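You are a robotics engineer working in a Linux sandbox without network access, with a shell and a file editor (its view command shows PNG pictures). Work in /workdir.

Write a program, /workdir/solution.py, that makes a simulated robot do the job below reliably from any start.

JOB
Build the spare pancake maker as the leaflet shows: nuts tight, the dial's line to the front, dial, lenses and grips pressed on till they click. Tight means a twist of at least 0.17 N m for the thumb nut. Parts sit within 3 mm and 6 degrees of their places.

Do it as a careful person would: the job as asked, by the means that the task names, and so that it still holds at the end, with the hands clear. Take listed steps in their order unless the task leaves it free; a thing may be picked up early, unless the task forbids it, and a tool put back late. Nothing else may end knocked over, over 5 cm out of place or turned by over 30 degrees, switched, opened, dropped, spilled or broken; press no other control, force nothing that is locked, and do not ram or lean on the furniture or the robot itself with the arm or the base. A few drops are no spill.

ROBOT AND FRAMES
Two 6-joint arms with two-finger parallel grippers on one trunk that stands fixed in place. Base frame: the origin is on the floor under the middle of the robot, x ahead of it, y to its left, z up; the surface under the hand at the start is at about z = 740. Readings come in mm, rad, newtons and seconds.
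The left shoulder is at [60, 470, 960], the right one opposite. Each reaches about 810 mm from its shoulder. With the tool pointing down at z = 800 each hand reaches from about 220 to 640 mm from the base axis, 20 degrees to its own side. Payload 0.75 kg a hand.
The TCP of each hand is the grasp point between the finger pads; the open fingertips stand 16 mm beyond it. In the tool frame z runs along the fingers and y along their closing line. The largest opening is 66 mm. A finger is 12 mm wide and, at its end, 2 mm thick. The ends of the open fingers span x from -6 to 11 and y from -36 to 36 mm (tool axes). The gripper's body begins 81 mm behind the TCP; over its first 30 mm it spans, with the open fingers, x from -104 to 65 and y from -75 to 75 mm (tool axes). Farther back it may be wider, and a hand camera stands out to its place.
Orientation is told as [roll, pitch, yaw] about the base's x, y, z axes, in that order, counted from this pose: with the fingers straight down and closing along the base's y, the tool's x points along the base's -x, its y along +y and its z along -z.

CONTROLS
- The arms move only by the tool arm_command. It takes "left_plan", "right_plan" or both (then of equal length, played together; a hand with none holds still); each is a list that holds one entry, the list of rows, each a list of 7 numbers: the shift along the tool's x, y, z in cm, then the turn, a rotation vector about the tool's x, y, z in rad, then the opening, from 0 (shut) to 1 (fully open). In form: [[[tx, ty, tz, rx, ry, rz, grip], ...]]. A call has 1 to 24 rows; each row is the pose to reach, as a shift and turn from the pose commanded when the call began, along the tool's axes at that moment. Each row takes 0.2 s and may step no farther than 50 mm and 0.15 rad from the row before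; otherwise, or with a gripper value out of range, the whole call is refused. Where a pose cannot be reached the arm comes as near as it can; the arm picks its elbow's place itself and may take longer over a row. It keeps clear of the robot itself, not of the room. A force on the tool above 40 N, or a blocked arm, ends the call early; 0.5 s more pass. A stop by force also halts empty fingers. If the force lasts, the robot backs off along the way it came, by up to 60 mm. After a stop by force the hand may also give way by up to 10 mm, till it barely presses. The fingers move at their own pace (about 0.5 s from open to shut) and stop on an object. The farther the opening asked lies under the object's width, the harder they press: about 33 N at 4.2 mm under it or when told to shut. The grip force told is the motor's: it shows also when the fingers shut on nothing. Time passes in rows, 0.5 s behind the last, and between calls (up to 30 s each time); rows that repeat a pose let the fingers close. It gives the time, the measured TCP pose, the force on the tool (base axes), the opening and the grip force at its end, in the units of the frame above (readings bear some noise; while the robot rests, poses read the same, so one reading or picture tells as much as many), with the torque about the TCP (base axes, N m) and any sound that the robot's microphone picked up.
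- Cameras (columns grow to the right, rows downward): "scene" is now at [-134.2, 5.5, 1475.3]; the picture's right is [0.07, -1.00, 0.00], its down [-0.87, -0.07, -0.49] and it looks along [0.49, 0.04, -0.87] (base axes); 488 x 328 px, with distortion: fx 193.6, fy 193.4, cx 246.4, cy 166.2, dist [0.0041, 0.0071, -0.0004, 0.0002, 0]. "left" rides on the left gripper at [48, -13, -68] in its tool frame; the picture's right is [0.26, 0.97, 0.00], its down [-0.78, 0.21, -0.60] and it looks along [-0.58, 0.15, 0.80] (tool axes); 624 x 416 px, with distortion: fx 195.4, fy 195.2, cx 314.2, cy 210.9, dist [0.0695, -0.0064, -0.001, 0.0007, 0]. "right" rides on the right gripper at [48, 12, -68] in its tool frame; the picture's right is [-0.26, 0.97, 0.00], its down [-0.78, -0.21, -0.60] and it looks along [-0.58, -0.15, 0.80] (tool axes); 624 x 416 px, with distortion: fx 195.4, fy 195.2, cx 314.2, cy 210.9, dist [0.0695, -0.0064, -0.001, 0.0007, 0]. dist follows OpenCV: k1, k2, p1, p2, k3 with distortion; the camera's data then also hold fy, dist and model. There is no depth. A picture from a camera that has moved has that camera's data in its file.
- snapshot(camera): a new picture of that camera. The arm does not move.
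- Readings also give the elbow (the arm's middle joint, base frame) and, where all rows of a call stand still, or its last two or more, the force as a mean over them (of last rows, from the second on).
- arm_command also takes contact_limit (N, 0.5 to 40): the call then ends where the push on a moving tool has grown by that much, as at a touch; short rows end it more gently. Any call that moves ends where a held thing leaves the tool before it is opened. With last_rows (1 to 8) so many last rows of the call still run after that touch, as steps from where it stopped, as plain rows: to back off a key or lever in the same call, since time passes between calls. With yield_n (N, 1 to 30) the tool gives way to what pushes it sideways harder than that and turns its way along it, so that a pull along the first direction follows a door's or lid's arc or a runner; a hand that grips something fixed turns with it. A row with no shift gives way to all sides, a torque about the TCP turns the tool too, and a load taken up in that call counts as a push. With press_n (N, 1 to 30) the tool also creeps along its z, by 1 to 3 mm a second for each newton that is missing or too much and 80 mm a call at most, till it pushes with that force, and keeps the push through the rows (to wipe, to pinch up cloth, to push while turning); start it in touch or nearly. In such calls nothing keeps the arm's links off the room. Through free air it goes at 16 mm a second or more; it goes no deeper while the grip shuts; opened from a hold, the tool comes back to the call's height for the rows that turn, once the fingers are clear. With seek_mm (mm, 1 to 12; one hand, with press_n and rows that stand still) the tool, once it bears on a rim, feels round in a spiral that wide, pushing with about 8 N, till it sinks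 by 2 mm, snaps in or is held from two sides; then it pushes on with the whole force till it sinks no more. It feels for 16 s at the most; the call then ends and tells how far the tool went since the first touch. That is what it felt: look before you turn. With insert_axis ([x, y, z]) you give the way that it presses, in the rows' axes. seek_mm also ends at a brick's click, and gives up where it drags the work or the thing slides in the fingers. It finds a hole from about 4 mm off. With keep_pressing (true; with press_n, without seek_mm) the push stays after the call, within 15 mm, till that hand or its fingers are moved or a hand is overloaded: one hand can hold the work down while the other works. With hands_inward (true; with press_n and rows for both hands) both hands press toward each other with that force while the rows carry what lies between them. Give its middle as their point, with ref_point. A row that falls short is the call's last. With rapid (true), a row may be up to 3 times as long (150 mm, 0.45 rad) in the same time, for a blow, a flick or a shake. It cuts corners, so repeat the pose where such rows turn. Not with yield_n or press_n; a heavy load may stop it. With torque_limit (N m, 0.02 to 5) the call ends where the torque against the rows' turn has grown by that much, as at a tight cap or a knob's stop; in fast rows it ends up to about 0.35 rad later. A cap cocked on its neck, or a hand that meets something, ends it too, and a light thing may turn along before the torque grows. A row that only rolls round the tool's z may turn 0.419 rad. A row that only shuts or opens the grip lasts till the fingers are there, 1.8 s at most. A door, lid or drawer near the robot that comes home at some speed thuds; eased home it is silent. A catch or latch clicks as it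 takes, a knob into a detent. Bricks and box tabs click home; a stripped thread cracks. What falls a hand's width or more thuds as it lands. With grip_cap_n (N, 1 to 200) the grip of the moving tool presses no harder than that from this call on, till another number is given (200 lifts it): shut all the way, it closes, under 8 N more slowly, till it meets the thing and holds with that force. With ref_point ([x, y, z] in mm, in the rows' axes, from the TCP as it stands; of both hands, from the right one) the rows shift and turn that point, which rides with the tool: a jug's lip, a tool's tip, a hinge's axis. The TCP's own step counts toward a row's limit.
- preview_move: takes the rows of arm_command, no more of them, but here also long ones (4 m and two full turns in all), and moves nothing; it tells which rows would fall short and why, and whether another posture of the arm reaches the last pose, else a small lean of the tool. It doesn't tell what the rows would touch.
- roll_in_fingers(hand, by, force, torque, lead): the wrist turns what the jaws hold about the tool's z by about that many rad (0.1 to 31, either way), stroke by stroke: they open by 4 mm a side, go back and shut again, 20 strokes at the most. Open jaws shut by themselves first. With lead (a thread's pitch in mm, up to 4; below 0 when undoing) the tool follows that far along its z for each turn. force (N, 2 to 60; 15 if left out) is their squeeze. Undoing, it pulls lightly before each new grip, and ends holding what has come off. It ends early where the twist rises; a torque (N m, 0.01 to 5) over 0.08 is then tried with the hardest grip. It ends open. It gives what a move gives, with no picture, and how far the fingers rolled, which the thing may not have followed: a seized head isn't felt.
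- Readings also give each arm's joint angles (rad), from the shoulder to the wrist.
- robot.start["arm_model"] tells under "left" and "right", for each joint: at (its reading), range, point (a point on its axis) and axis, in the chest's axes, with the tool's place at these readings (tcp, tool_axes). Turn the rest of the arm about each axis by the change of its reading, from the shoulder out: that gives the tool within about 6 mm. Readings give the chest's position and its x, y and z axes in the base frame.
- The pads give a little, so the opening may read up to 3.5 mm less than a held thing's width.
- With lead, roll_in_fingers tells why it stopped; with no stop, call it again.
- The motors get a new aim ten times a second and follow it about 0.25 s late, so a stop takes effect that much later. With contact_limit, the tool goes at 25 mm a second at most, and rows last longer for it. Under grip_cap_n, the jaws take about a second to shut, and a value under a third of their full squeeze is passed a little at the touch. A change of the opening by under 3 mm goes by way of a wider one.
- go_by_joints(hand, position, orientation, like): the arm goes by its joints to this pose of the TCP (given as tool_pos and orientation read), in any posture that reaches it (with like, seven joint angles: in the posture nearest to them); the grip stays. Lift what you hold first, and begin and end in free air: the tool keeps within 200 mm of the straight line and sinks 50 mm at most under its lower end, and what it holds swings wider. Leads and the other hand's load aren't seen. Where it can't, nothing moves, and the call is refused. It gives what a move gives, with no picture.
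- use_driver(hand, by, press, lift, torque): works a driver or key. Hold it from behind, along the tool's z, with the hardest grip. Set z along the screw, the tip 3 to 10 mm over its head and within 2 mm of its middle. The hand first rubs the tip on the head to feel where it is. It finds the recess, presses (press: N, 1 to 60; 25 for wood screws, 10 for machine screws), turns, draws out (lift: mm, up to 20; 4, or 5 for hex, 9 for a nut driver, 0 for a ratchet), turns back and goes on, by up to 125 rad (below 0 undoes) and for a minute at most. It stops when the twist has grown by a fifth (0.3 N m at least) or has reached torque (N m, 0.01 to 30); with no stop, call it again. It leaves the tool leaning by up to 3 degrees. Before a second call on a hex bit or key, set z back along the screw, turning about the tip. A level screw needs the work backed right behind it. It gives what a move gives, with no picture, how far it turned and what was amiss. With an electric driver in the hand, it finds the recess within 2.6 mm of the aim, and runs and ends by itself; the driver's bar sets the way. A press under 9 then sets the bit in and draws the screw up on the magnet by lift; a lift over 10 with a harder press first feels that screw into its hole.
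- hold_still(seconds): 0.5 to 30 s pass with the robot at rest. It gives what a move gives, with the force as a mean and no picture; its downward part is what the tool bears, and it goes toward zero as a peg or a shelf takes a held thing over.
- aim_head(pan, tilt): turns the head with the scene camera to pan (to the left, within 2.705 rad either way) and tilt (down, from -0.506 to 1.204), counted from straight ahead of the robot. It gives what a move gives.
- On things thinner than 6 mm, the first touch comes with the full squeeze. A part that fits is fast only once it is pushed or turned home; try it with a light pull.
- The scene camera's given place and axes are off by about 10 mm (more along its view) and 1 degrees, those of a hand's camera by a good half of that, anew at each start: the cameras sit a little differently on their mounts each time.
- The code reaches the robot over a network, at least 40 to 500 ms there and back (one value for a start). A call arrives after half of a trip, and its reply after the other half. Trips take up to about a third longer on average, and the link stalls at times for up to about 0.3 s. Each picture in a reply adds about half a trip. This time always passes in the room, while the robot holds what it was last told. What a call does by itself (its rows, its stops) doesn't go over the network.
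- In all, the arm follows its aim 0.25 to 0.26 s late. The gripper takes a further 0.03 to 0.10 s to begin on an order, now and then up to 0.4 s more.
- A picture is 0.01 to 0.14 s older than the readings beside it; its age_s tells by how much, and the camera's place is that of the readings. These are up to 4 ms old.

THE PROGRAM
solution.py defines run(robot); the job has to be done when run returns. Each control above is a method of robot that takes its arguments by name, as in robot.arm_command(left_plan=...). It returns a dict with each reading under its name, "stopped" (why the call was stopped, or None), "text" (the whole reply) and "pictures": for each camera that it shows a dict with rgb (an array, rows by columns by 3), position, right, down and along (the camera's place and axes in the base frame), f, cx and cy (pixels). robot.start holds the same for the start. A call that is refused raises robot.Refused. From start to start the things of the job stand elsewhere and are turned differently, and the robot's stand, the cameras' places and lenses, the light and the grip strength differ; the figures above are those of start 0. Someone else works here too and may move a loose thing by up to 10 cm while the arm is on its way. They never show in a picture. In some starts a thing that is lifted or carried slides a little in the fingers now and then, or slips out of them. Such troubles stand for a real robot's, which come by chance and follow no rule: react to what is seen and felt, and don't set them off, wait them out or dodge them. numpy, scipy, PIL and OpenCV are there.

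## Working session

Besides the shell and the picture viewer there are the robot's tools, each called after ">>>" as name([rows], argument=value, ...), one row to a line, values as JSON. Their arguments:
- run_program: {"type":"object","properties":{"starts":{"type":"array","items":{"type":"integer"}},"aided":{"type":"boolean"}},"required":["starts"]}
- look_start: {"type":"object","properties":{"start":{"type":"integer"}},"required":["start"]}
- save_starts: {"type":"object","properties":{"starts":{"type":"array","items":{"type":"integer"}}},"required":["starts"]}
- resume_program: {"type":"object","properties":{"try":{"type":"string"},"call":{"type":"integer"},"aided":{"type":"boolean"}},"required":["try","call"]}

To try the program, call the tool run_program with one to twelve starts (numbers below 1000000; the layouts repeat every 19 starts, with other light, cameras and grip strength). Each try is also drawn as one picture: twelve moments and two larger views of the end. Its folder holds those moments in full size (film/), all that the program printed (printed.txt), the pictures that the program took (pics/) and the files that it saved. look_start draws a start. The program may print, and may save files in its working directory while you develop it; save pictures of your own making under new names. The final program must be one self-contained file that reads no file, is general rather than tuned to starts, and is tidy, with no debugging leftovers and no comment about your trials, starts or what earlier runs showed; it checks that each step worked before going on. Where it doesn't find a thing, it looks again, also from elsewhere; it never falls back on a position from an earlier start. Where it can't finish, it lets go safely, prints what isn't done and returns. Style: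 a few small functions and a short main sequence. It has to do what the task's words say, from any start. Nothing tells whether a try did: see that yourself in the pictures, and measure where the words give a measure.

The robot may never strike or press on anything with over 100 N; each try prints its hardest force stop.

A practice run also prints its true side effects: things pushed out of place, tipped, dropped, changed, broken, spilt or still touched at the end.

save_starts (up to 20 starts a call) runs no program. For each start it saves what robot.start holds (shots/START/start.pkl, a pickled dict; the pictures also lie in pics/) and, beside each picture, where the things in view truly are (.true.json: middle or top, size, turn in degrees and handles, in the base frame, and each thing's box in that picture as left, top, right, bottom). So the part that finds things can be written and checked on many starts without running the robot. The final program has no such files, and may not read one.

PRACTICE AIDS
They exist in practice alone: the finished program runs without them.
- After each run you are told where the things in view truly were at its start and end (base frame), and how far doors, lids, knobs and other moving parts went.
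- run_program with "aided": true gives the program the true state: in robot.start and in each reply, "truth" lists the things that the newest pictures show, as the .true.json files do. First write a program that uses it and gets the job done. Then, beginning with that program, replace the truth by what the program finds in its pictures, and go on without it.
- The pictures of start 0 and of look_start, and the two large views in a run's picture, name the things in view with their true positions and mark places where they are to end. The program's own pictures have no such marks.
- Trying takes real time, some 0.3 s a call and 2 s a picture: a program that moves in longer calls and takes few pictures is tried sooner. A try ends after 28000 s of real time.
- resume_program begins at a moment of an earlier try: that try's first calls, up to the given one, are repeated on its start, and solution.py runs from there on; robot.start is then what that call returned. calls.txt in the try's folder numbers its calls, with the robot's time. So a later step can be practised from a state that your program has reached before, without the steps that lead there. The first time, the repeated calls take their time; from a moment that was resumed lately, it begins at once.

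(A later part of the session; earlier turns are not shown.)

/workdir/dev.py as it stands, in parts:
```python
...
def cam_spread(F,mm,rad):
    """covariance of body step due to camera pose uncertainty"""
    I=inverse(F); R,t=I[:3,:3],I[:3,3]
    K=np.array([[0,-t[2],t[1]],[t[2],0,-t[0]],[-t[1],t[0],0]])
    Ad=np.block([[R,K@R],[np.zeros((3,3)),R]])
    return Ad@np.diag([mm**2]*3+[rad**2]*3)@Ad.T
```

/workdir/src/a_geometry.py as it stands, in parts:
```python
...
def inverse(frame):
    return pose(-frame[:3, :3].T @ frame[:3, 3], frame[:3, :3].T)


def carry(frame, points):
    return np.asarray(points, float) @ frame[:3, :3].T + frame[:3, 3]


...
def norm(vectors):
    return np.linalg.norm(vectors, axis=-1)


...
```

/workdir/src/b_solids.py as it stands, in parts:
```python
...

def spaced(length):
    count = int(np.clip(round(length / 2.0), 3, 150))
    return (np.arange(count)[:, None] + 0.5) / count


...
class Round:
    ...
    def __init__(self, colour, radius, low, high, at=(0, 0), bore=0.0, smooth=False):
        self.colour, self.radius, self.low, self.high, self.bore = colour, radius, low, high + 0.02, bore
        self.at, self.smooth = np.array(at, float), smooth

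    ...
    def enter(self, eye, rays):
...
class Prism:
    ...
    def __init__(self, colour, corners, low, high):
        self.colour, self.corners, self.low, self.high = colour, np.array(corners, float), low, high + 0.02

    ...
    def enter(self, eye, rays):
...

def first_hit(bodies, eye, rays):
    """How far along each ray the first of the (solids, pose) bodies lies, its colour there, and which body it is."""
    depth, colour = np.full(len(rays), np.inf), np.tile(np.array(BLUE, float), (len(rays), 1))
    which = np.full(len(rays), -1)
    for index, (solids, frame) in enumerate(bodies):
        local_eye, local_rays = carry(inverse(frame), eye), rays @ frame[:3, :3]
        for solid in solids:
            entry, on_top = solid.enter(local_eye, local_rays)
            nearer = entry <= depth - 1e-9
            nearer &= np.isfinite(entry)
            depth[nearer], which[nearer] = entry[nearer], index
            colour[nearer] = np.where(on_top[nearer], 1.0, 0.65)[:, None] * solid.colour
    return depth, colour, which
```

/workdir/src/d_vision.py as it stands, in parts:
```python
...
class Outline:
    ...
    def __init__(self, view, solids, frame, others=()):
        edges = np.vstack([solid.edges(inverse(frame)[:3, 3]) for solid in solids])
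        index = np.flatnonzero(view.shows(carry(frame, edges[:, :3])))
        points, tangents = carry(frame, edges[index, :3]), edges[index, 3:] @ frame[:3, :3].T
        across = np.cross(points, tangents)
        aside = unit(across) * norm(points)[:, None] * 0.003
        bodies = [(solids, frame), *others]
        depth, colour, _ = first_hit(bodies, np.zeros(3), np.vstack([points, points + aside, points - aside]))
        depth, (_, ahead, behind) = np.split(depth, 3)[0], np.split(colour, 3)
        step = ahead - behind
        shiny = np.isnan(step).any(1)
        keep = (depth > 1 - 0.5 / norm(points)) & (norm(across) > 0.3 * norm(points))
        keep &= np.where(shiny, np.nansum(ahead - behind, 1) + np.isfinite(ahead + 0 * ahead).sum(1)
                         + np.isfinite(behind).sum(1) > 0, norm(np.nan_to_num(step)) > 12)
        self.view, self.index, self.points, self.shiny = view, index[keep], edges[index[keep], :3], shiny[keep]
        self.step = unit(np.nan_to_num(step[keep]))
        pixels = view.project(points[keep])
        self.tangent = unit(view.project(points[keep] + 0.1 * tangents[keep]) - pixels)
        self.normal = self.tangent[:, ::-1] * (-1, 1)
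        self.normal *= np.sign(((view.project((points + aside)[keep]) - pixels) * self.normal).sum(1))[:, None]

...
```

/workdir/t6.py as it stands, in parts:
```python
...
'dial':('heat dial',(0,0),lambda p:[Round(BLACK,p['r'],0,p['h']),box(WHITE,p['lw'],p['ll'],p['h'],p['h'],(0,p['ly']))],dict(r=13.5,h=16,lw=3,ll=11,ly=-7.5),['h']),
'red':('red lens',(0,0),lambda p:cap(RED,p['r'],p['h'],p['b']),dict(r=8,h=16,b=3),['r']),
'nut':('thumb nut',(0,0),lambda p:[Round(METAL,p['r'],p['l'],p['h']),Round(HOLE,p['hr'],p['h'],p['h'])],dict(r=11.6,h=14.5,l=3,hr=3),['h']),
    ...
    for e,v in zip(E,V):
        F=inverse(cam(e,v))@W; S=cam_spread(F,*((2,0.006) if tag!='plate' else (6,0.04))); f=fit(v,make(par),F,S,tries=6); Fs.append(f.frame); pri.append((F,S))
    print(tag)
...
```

View /workdir/v/a.png

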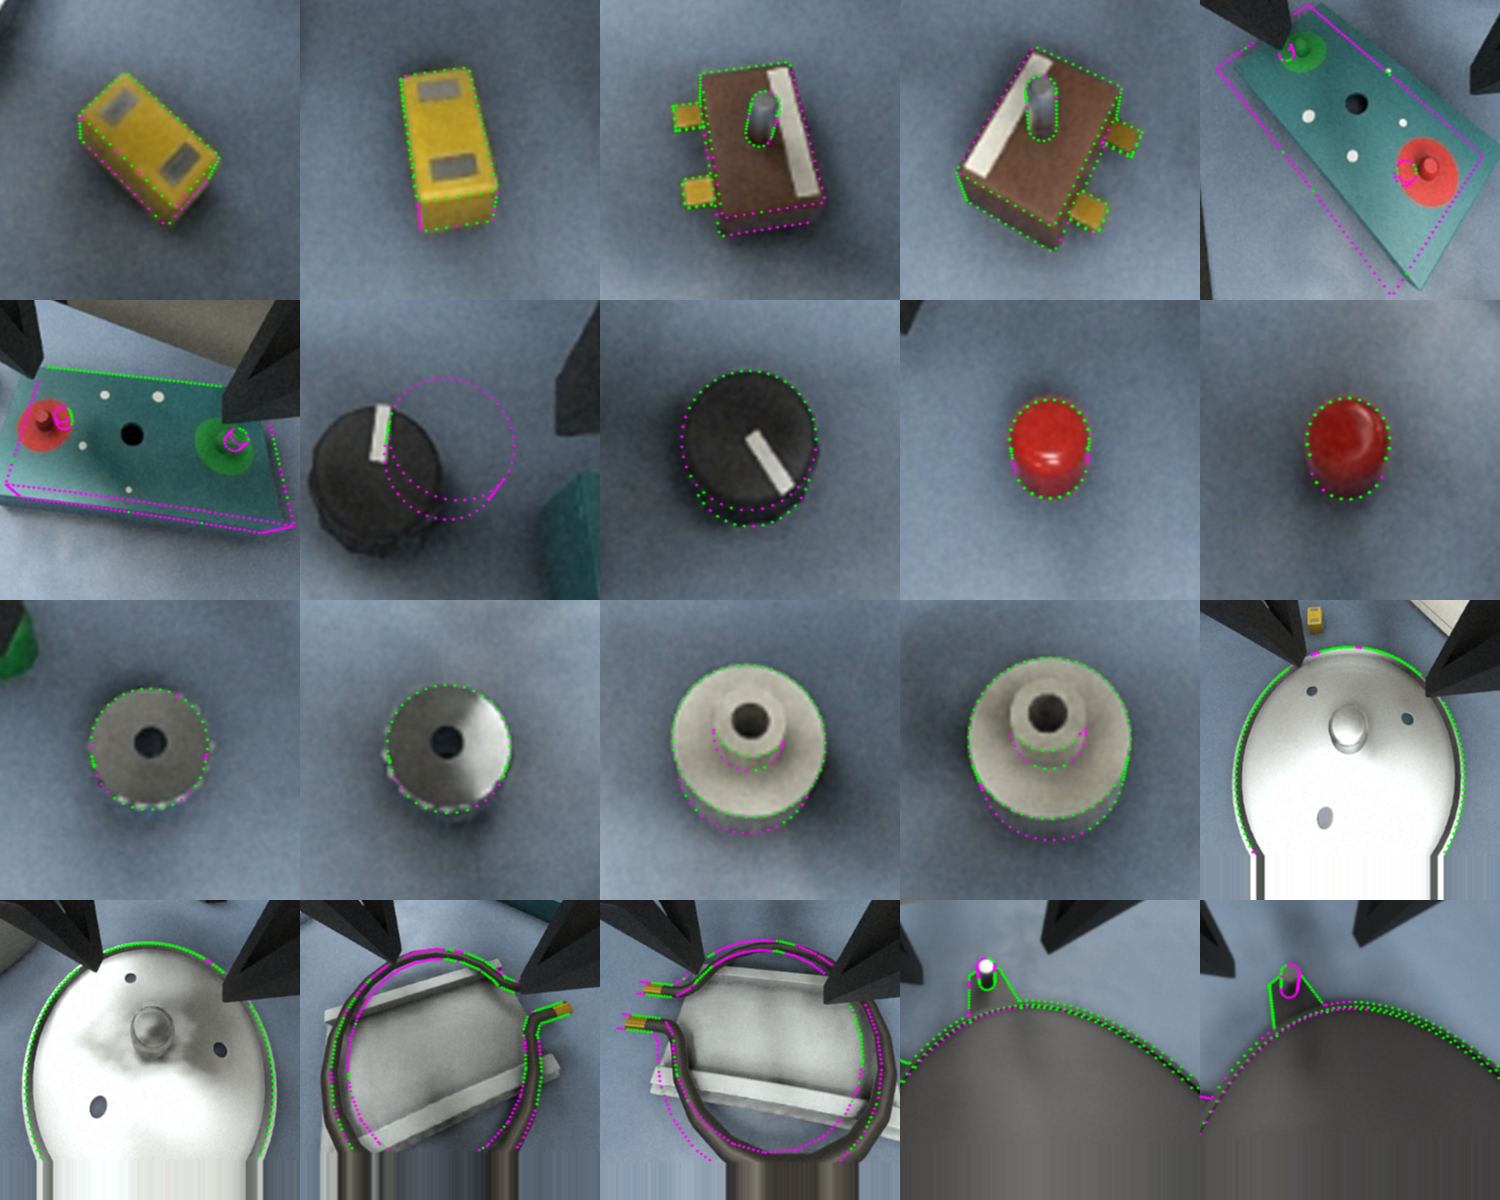

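```bash
cd /workdir; export OMP_NUM_THREADS=1 OPENBLAS_NUM_THREADS=1; python3 - <<'E'
s=open('/workdir/src/b_solids.py').read()
s=s.replace("colour, radius, low, high + 0.02, bore","colour, radius, low, max(high, low + PAINT), bore")
s=s.replace("self.colour, self.corners, self.low, self.high = colour, np.array(corners, float), low, high + 0.02","self.colour, self.corners, self.low, self.high = colour, np.array(corners, float), low, max(high, low + PAINT)")
s=s.replace("def spaced(length):","PAINT = 0.02\n\n\ndef spaced(length):")
a=s.index("def first_hit")
s=s[:a]+'''def first_hit(bodies, eye, rays):
    """How far along each ray the first of the (solids, pose) bodies lies, its colour there, and a number per face."""
    depth, colour = np.full(len(rays), np.inf), np.tile(np.array(BLUE, float), (len(rays), 1))
    face, numbers = np.zeros(len(rays), int), itertools.count(1, 2)
    for solids, frame in bodies:
        local_eye, local_rays = carry(inverse(frame), eye), rays @ frame[:3, :3]
        for solid in solids:
            entry, on_top = solid.enter(local_eye, local_rays)
            nearer = np.flatnonzero(entry < depth)
            depth[nearer], face[nearer] = entry[nearer], next(numbers) + on_top[nearer]
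            colour[nearer] = np.where(on_top[nearer], 1.0, 0.65)[:, None] * solid.colour
    return depth, colour, face

'''
open('/workdir/src/b_solids.py','w').write(s)
s=open('/workdir/src/d_vision.py').read()
a=s.index("        depth, colour, _ = first_hit"); b=s.index("        self.view, self.index")
s=s[:a]+'''        hits = first_hit(bodies, np.zeros(3), np.vstack([points, points + aside, points - aside]))
        depth, colour, face = (np.split(values, 3) for values in hits)
        step = colour[1] - colour[2]
        shiny = np.isnan(step).any(1)
        keep = (depth[0] > 1 - 0.5 / norm(points)) & (norm(across) > 0.3 * norm(points))
        keep &= np.where(shiny, face[1] != face[2], norm(np.nan_to_num(step)) > 20)
'''+s[b:]
open('/workdir/src/d_vision.py','w').write(s)
s=open('/workdir/t6.py').read()
s=s.replace("S=cam_spread(F,*((2,0.006) if tag!='plate' else (6,0.04)))","S=cam_spread(F,*((2,0.01) if tag!='plate' else (6,0.04)))+np.diag([64,64,1,0,0,0.001])")
s=s.replace("ims=[]","ims=[];OUT={}").replace("    w=300","    OUT[tag]=(W,Fs,E)\n    w=300")+"pickle.dump(OUT,open('parts.pkl','wb'))\n"
s=s.replace("dict(r=8,h=16,b=3),['r']","dict(r=8,h=16,b=3),['r','h']")
open('/workdir/t6.py','w').write(s)
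E
python3 t6.py
```

```text
fuse
w=13.87(0.14) h=14.74(0.65) pw=8.44(0.23) pd=4.54(0.20) py=8.21(0.11)
q [0.71 0.78 0.66 0.74]
[[5.9, 0.1, -1.5], [6.9, 0.3, 0.5], [6.6, 1.3, 0.8], [6.7, 2.6, 0.6]]
thermo
d=23.59(0.21) h=20.25(0.72) sw=30.94(0.31) sd=5.40(0.13) sy=-8.19(0.10) r=3.10(0.07) H=38.02(0.88) tw=6.48(0.20) tz=13.34(0.77) tx=9.17(0.11) ty=16.07(0.17)
q [0.69 0.68 0.71 0.82]
[[-2.0, 8.7, -1.5], [-2.3, 9.2, -1.3], [-3.2, 9.3, -1.4], [-3.8, 8.5, -1.2]]
cover
d=53.78(0.11) h=30.26(0.86) hr=4.70(0.09) dr=11.05(0.05) px=36.09(0.07) pr=3.42(0.07) H=41.21(0.94) dd=20.61(0.06) r0=0.97(0.08) a0=270.10(0.35) r1=1.43(0.08) a1=200.27(0.33) r2=1.97(0.08) a2=129.91(0.34) r3=2.49(0.08) a3=59.84(0.33)
q [0.74 0.76 0.66 0.7 ]
[[-7.4, -11.4, 0.3], [-7.7, -11.0, -0.0], [-7.7, -10.8, 0.0], [-7.8, -11.2, -0.3]]
dial
r=13.99(0.20) lw=3.29(0.28) ll=11.56(0.58) ly=-7.49(0.30)
q [0.64 0.6 ]
[[9.5, 8.1, 0.3], [8.9, 7.5, -0.3]]
red
b=3.17(0.90)
q [0.86 0.81]
[[10.0, -0.9, -1.7], [9.3, -2.8, -1.0]]
nut
r=12.07(0.18) l=10.35(0.70) hr=3.23(0.12)
q [0.84 0.89]
[[6.8, -6.4, 0.1], [6.4, -6.3, 0.1]]
insul
h=16.79(1.24) nr=7.56(0.17) H=26.22(1.28) hr=3.88(0.11)
q [0.75 0.76]
[[0.9, -0.3, -0.2], [0.0, 0.9, -0.0]]
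shield
R=72.18(0.14) Ri=70.49(0.12) h=13.27(1.06) f=4.30(1.06) kr=10.98(0.08) H=29.09(1.14) hr=4.42(0.05)
q [0.82 0.84 0.9  0.6 ]
[[0.2, 3.1, 0.6], [-0.3, 2.1, 0.5], [-0.1, 3.0, 0.4], [0.1, 3.7, -1.1]]
element
r=3.79(0.02) lx=11.04(0.06) ly=-75.00(5.00) y1=-63.11(0.27) x2=17.13(0.38) y2=-55.93(0.32) a0=-66.41(0.53)
q [0.78 0.75 0.83 0.79]
[[-3.5, 12.2, 2.0], [-3.5, 11.4, 1.6], [-3.5, 11.3, 1.6], [-4.5, 11.3, 1.6]]
plate
Ri=92.04(0.05) h=8.43(0.21) f=4.54(0.22) w0=18.50(0.12) r1=121.95(0.15) w1=11.81(0.10) r2=125.64(0.15) w2=1.31(0.56) v0=16.63(0.14) s1=116.15(0.27) v1=10.94(0.13) s2=121.09(0.13) v2=4.86(0.31) ez=4.20(0.23) pr=5.41(0.06) H=30.08(0.24) px=113.42(0.09) hr=2.04(0.16)
q [0.67 0.65 0.7  0.74 0.75 0.53 0.66 0.67 0.59 0.65 0.67 0.66 0.62]
[[-2.9, 4.0, -10.6], [-0.9, -0.0, -9.8], [2.6, 1.4, -10.1], [2.7, 5.8, -10.3], [-1.8, -0.8, -5.6], [0.2, -6.9, -6.0], [5.9, -4.8, -8.1], [-4.3, 6.4, -10.8], [-2.1, 0.2, -9.5], [3.3, 3.0, -8.4], [-7.3, 6.4, -12.4], [-5.6, 0.7, -12.5], [0.2, 3.1, -10.8]]
```

View /workdir/v/a.png

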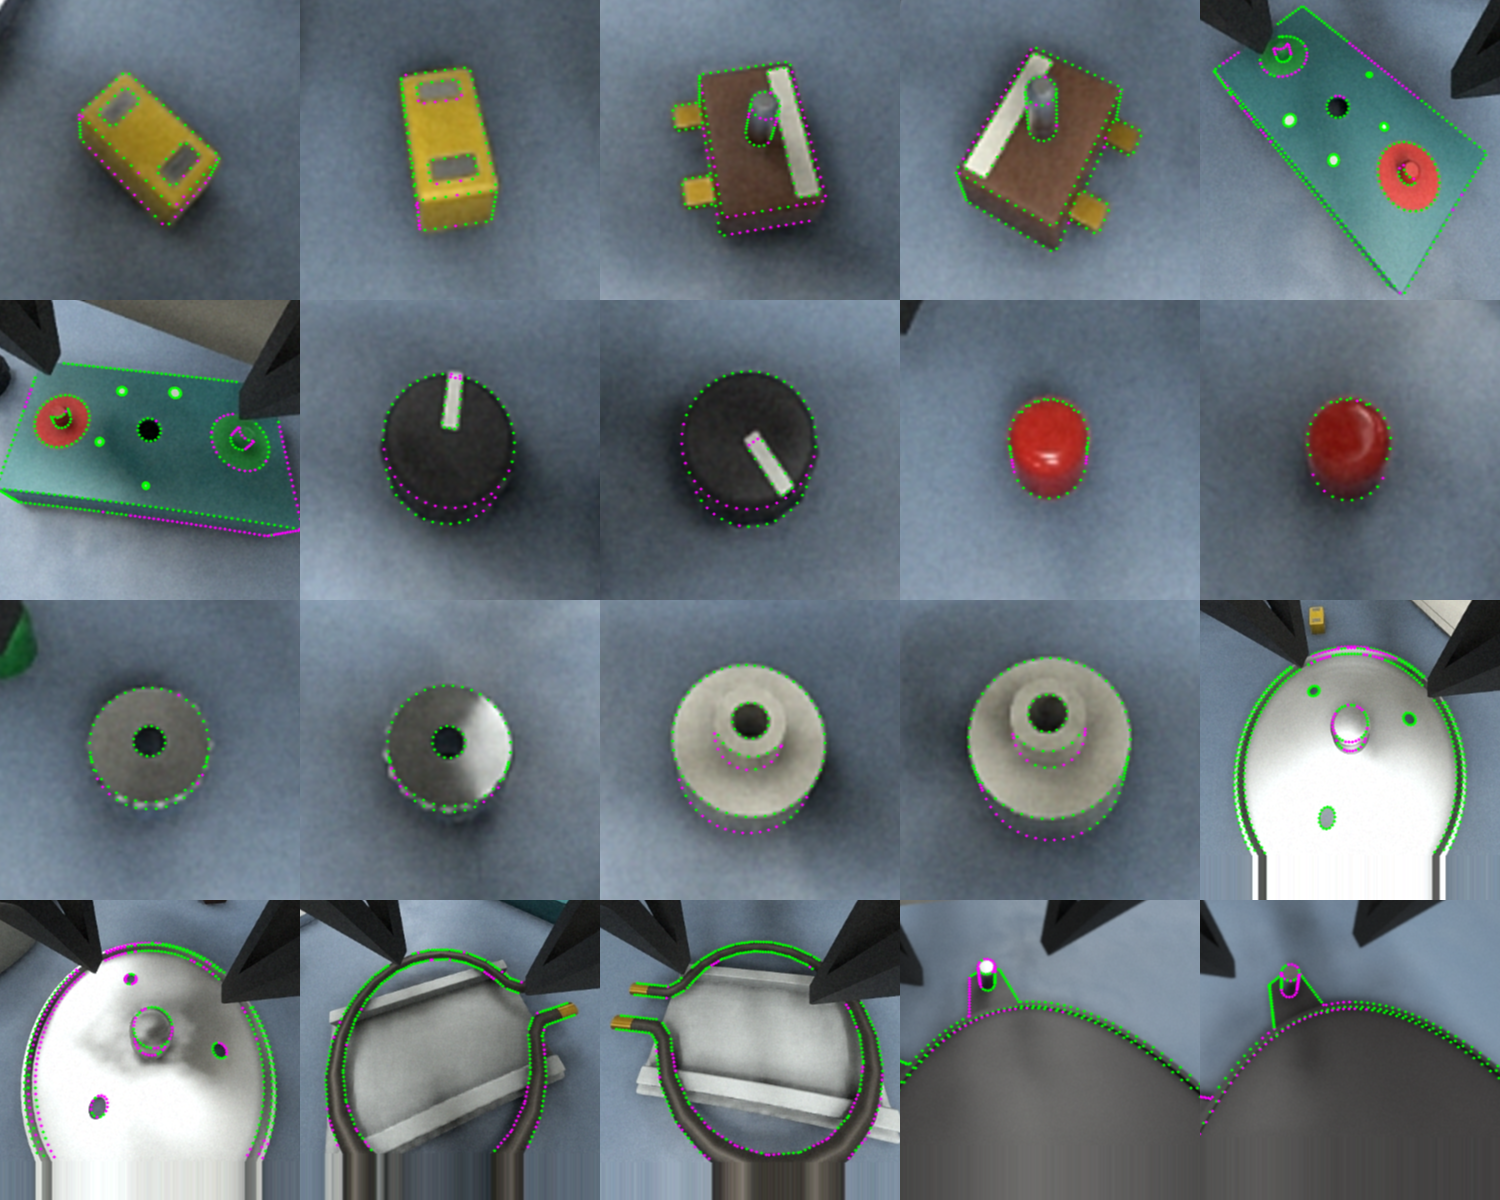

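```bash
cd /workdir; ls; ls src runs; cat base0.py
```

```text
base0.py
cal0.pkl
dev.py
fing.py
hb.pkl
hb2.pkl
parts.pkl
pics
runs
shots
solution.py
src
start0
t1.py
t2.py
t3.py
t4.py
t5.py
t6.py
tools.py
v
runs:
002_start1
003_start0
004_start0
005_start0
006_start0
007_start0

src:
a_geometry.py
b_solids.py
c_parts.py
d_vision.py
import numpy as np, time, pickle
from scipy.spatial.transform import Rotation as Rot
R0=np.diag([-1.,1,-1])
def rpy2R(o): return Rot.from_euler('xyz',o).as_matrix()@R0
def R2rpy(R): return Rot.from_matrix(R@R0).as_euler('xyz')
def Rz(a): c,s=np.cos(a),np.sin(a); return np.array([[c,-s,0],[s,c,0],[0,0,1.]])
def Ry(a): c,s=np.cos(a),np.sin(a); return np.array([[c,0,s],[0,1.,0],[-s,0,c]])
def Rx(a): c,s=np.cos(a),np.sin(a); return np.array([[1.,0,0],[0,c,-s],[0,s,c]])
def lean(yaw,ln): return Rz(yaw)@Ry(-ln)@R0
SH={'left':np.array([60,470,960.]),'right':np.array([60,-470,960.])}
SG={'left':-1,'right':1}
L1=np.hypot(60,300); A1=np.arctan2(60,300); L2=300.; L3=199.7
LO=np.array([-3.054,-1.815,0.035,-3.054,-1.832,-3.054]); HI=np.array([3.054,1.2217,3.106,3.054,2.199,3.054])
def fk(h,q):
    s=SG[h]; B=Rz(s*q[0]); F=B@Ry(q[1]+q[2]); R=F@Rz(s*q[3])@Ry(q[4])@Rz(s*q[5])
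    return SH[h]+B@Ry(q[1])@[60,0,300]+F[:,2]*L2+R[:,2]*L3,R
def ik(h,p,R):
    s=SG[h]; w=p-R[:,2]*L3-SH[h]; az=np.arctan2(w[1],w[0]); r=np.hypot(w[0],w[1]); d=np.linalg.norm(w)
    if d>L1+L2-0.5: return None
    bend=np.arccos((d*d-L1*L1-L2*L2)/(2*L1*L2))
    up=np.arctan2(r,w[2])-np.arctan2(L2*np.sin(bend),L1+L2*np.cos(bend))
    M=(Rz(az)@Ry(up+bend)).T@R
    return np.array([s*az,up-A1,bend+A1,s*np.arctan2(M[1,2],M[0,2]),np.arccos(np.clip(M[2,2],-1,1)),s*np.arctan2(M[2,1],-M[2,0])])
def ok(h,p,R):
    q=ik(h,np.array(p,float),R); return q is not None and np.all(q>LO+0.03) and np.all(q<HI-0.03) and q[2]>0.35 and q[4]>0.3
class Arm:
    def __init__(s,robot,h):
        s.r=robot; s.h=h; s.last=robot.start
        s.p=np.array(s.last[h+'_tool_pos']); s.R=rpy2R(s.last[h+'_orientation']); s.g=1.0
    def meas(s): return np.array(s.last[s.h+'_tool_pos']), rpy2R(s.last[s.h+'_orientation'])
    def q(s): return np.delete(np.array(s.last[s.h+'_joint angles']),2)
    def jump(s,p,R):
        s.last=s.r.go_by_joints(hand=s.h,position=list(map(float,p)),orientation=list(map(float,R2rpy(R))),like=list(map(float,np.insert(ik(s.h,np.array(p,float),R),2,0))))
        s.p=np.array(p,float); s.R=R; return s.last
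    def move(s,p,R=None,g=None,step=30,rstep=0.14,hold=0,**kw):
        p=np.array(p,float); R=s.R if R is None else R
        if g is not None: s.g=g
        if not ok(s.h,p,R): print('unreachable',p,R2rpy(R)); return None
        q0=ik(s.h,s.p,s.R); q1=ik(s.h,p,R)
        w=Rot.from_matrix(s.R.T@R).as_rotvec()
        if q0 is not None and w[2]*SG[s.h]*(q1[5]-q0[5])<-2:
            n=np.linalg.norm(w); w=w*(n-2*np.pi)/n
        p0,Ra=s.p.copy(),s.R.copy()
        n=max(1,int(np.ceil(max(np.linalg.norm(p-p0)/step,np.linalg.norm(w)/rstep))))
        k0=0
        while k0<n:
            m=min(n-k0,20); rows=[]
            for k in range(k0+1,k0+m+1):
                pk=p0+(p-p0)*k/n; Rk=Ra@Rot.from_rotvec(w*k/n).as_matrix()
                rows.append([*(s.R.T@(pk-s.p)/10),*Rot.from_matrix(s.R.T@Rk).as_rotvec(),s.g])
            k0+=m
            if k0==n: rows+= [rows[-1]]*hold
            s.last=s.r.arm_command(**{s.h+'_plan':[[list(map(float,r)) for r in rows]]},**kw)
            s.p,s.R=pk,Rk
            extra=[l for l in s.last['text'].split('\n') if not l.startswith(('left_','right_','t:','chest','head','left joints','right joints'))]
            if extra: print('TEXT',s.h,extra)
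            if s.last['stopped']:
                s.p,s.R=s.meas(); break
        return s.last

    def send(s,poses,**kw):
        for i in range(0,len(poses),24):
            ch=poses[i:i+24]
            rows=[[*(s.R.T@(pk-s.p)/10),*Rot.from_matrix(s.R.T@Rk).as_rotvec(),s.g] for pk,Rk in ch]
            s.last=s.r.arm_command(**{s.h+'_plan':[[list(map(float,r)) for r in rows]]},**kw)
            s.p,s.R=ch[-1]
            extra=[l for l in s.last['text'].split('\n') if not l.startswith(('left_','right_','t:','chest','head','left joints','right joints'))]
            if extra: print('TEXT',s.h,extra)
            if s.last['stopped']:
                s.p,s.R=s.meas(); break
        return s.last
    def swing(s,p,R,hold=1):
        p=np.array(p,float); q0=ik(s.h,s.p,s.R); q1=ik(s.h,p,R)
        n=int(max(np.linalg.norm(p-s.p)/30,np.abs(q1-q0).sum()/0.14))+1
        P=[fk(s.h,q0+(q1-q0)*k/n) for k in range(1,n+1)]
        for i in range(0,len(P),20): s.send(P[i:i+20]+([P[-1]]*hold if i+20>=len(P) else []))
```

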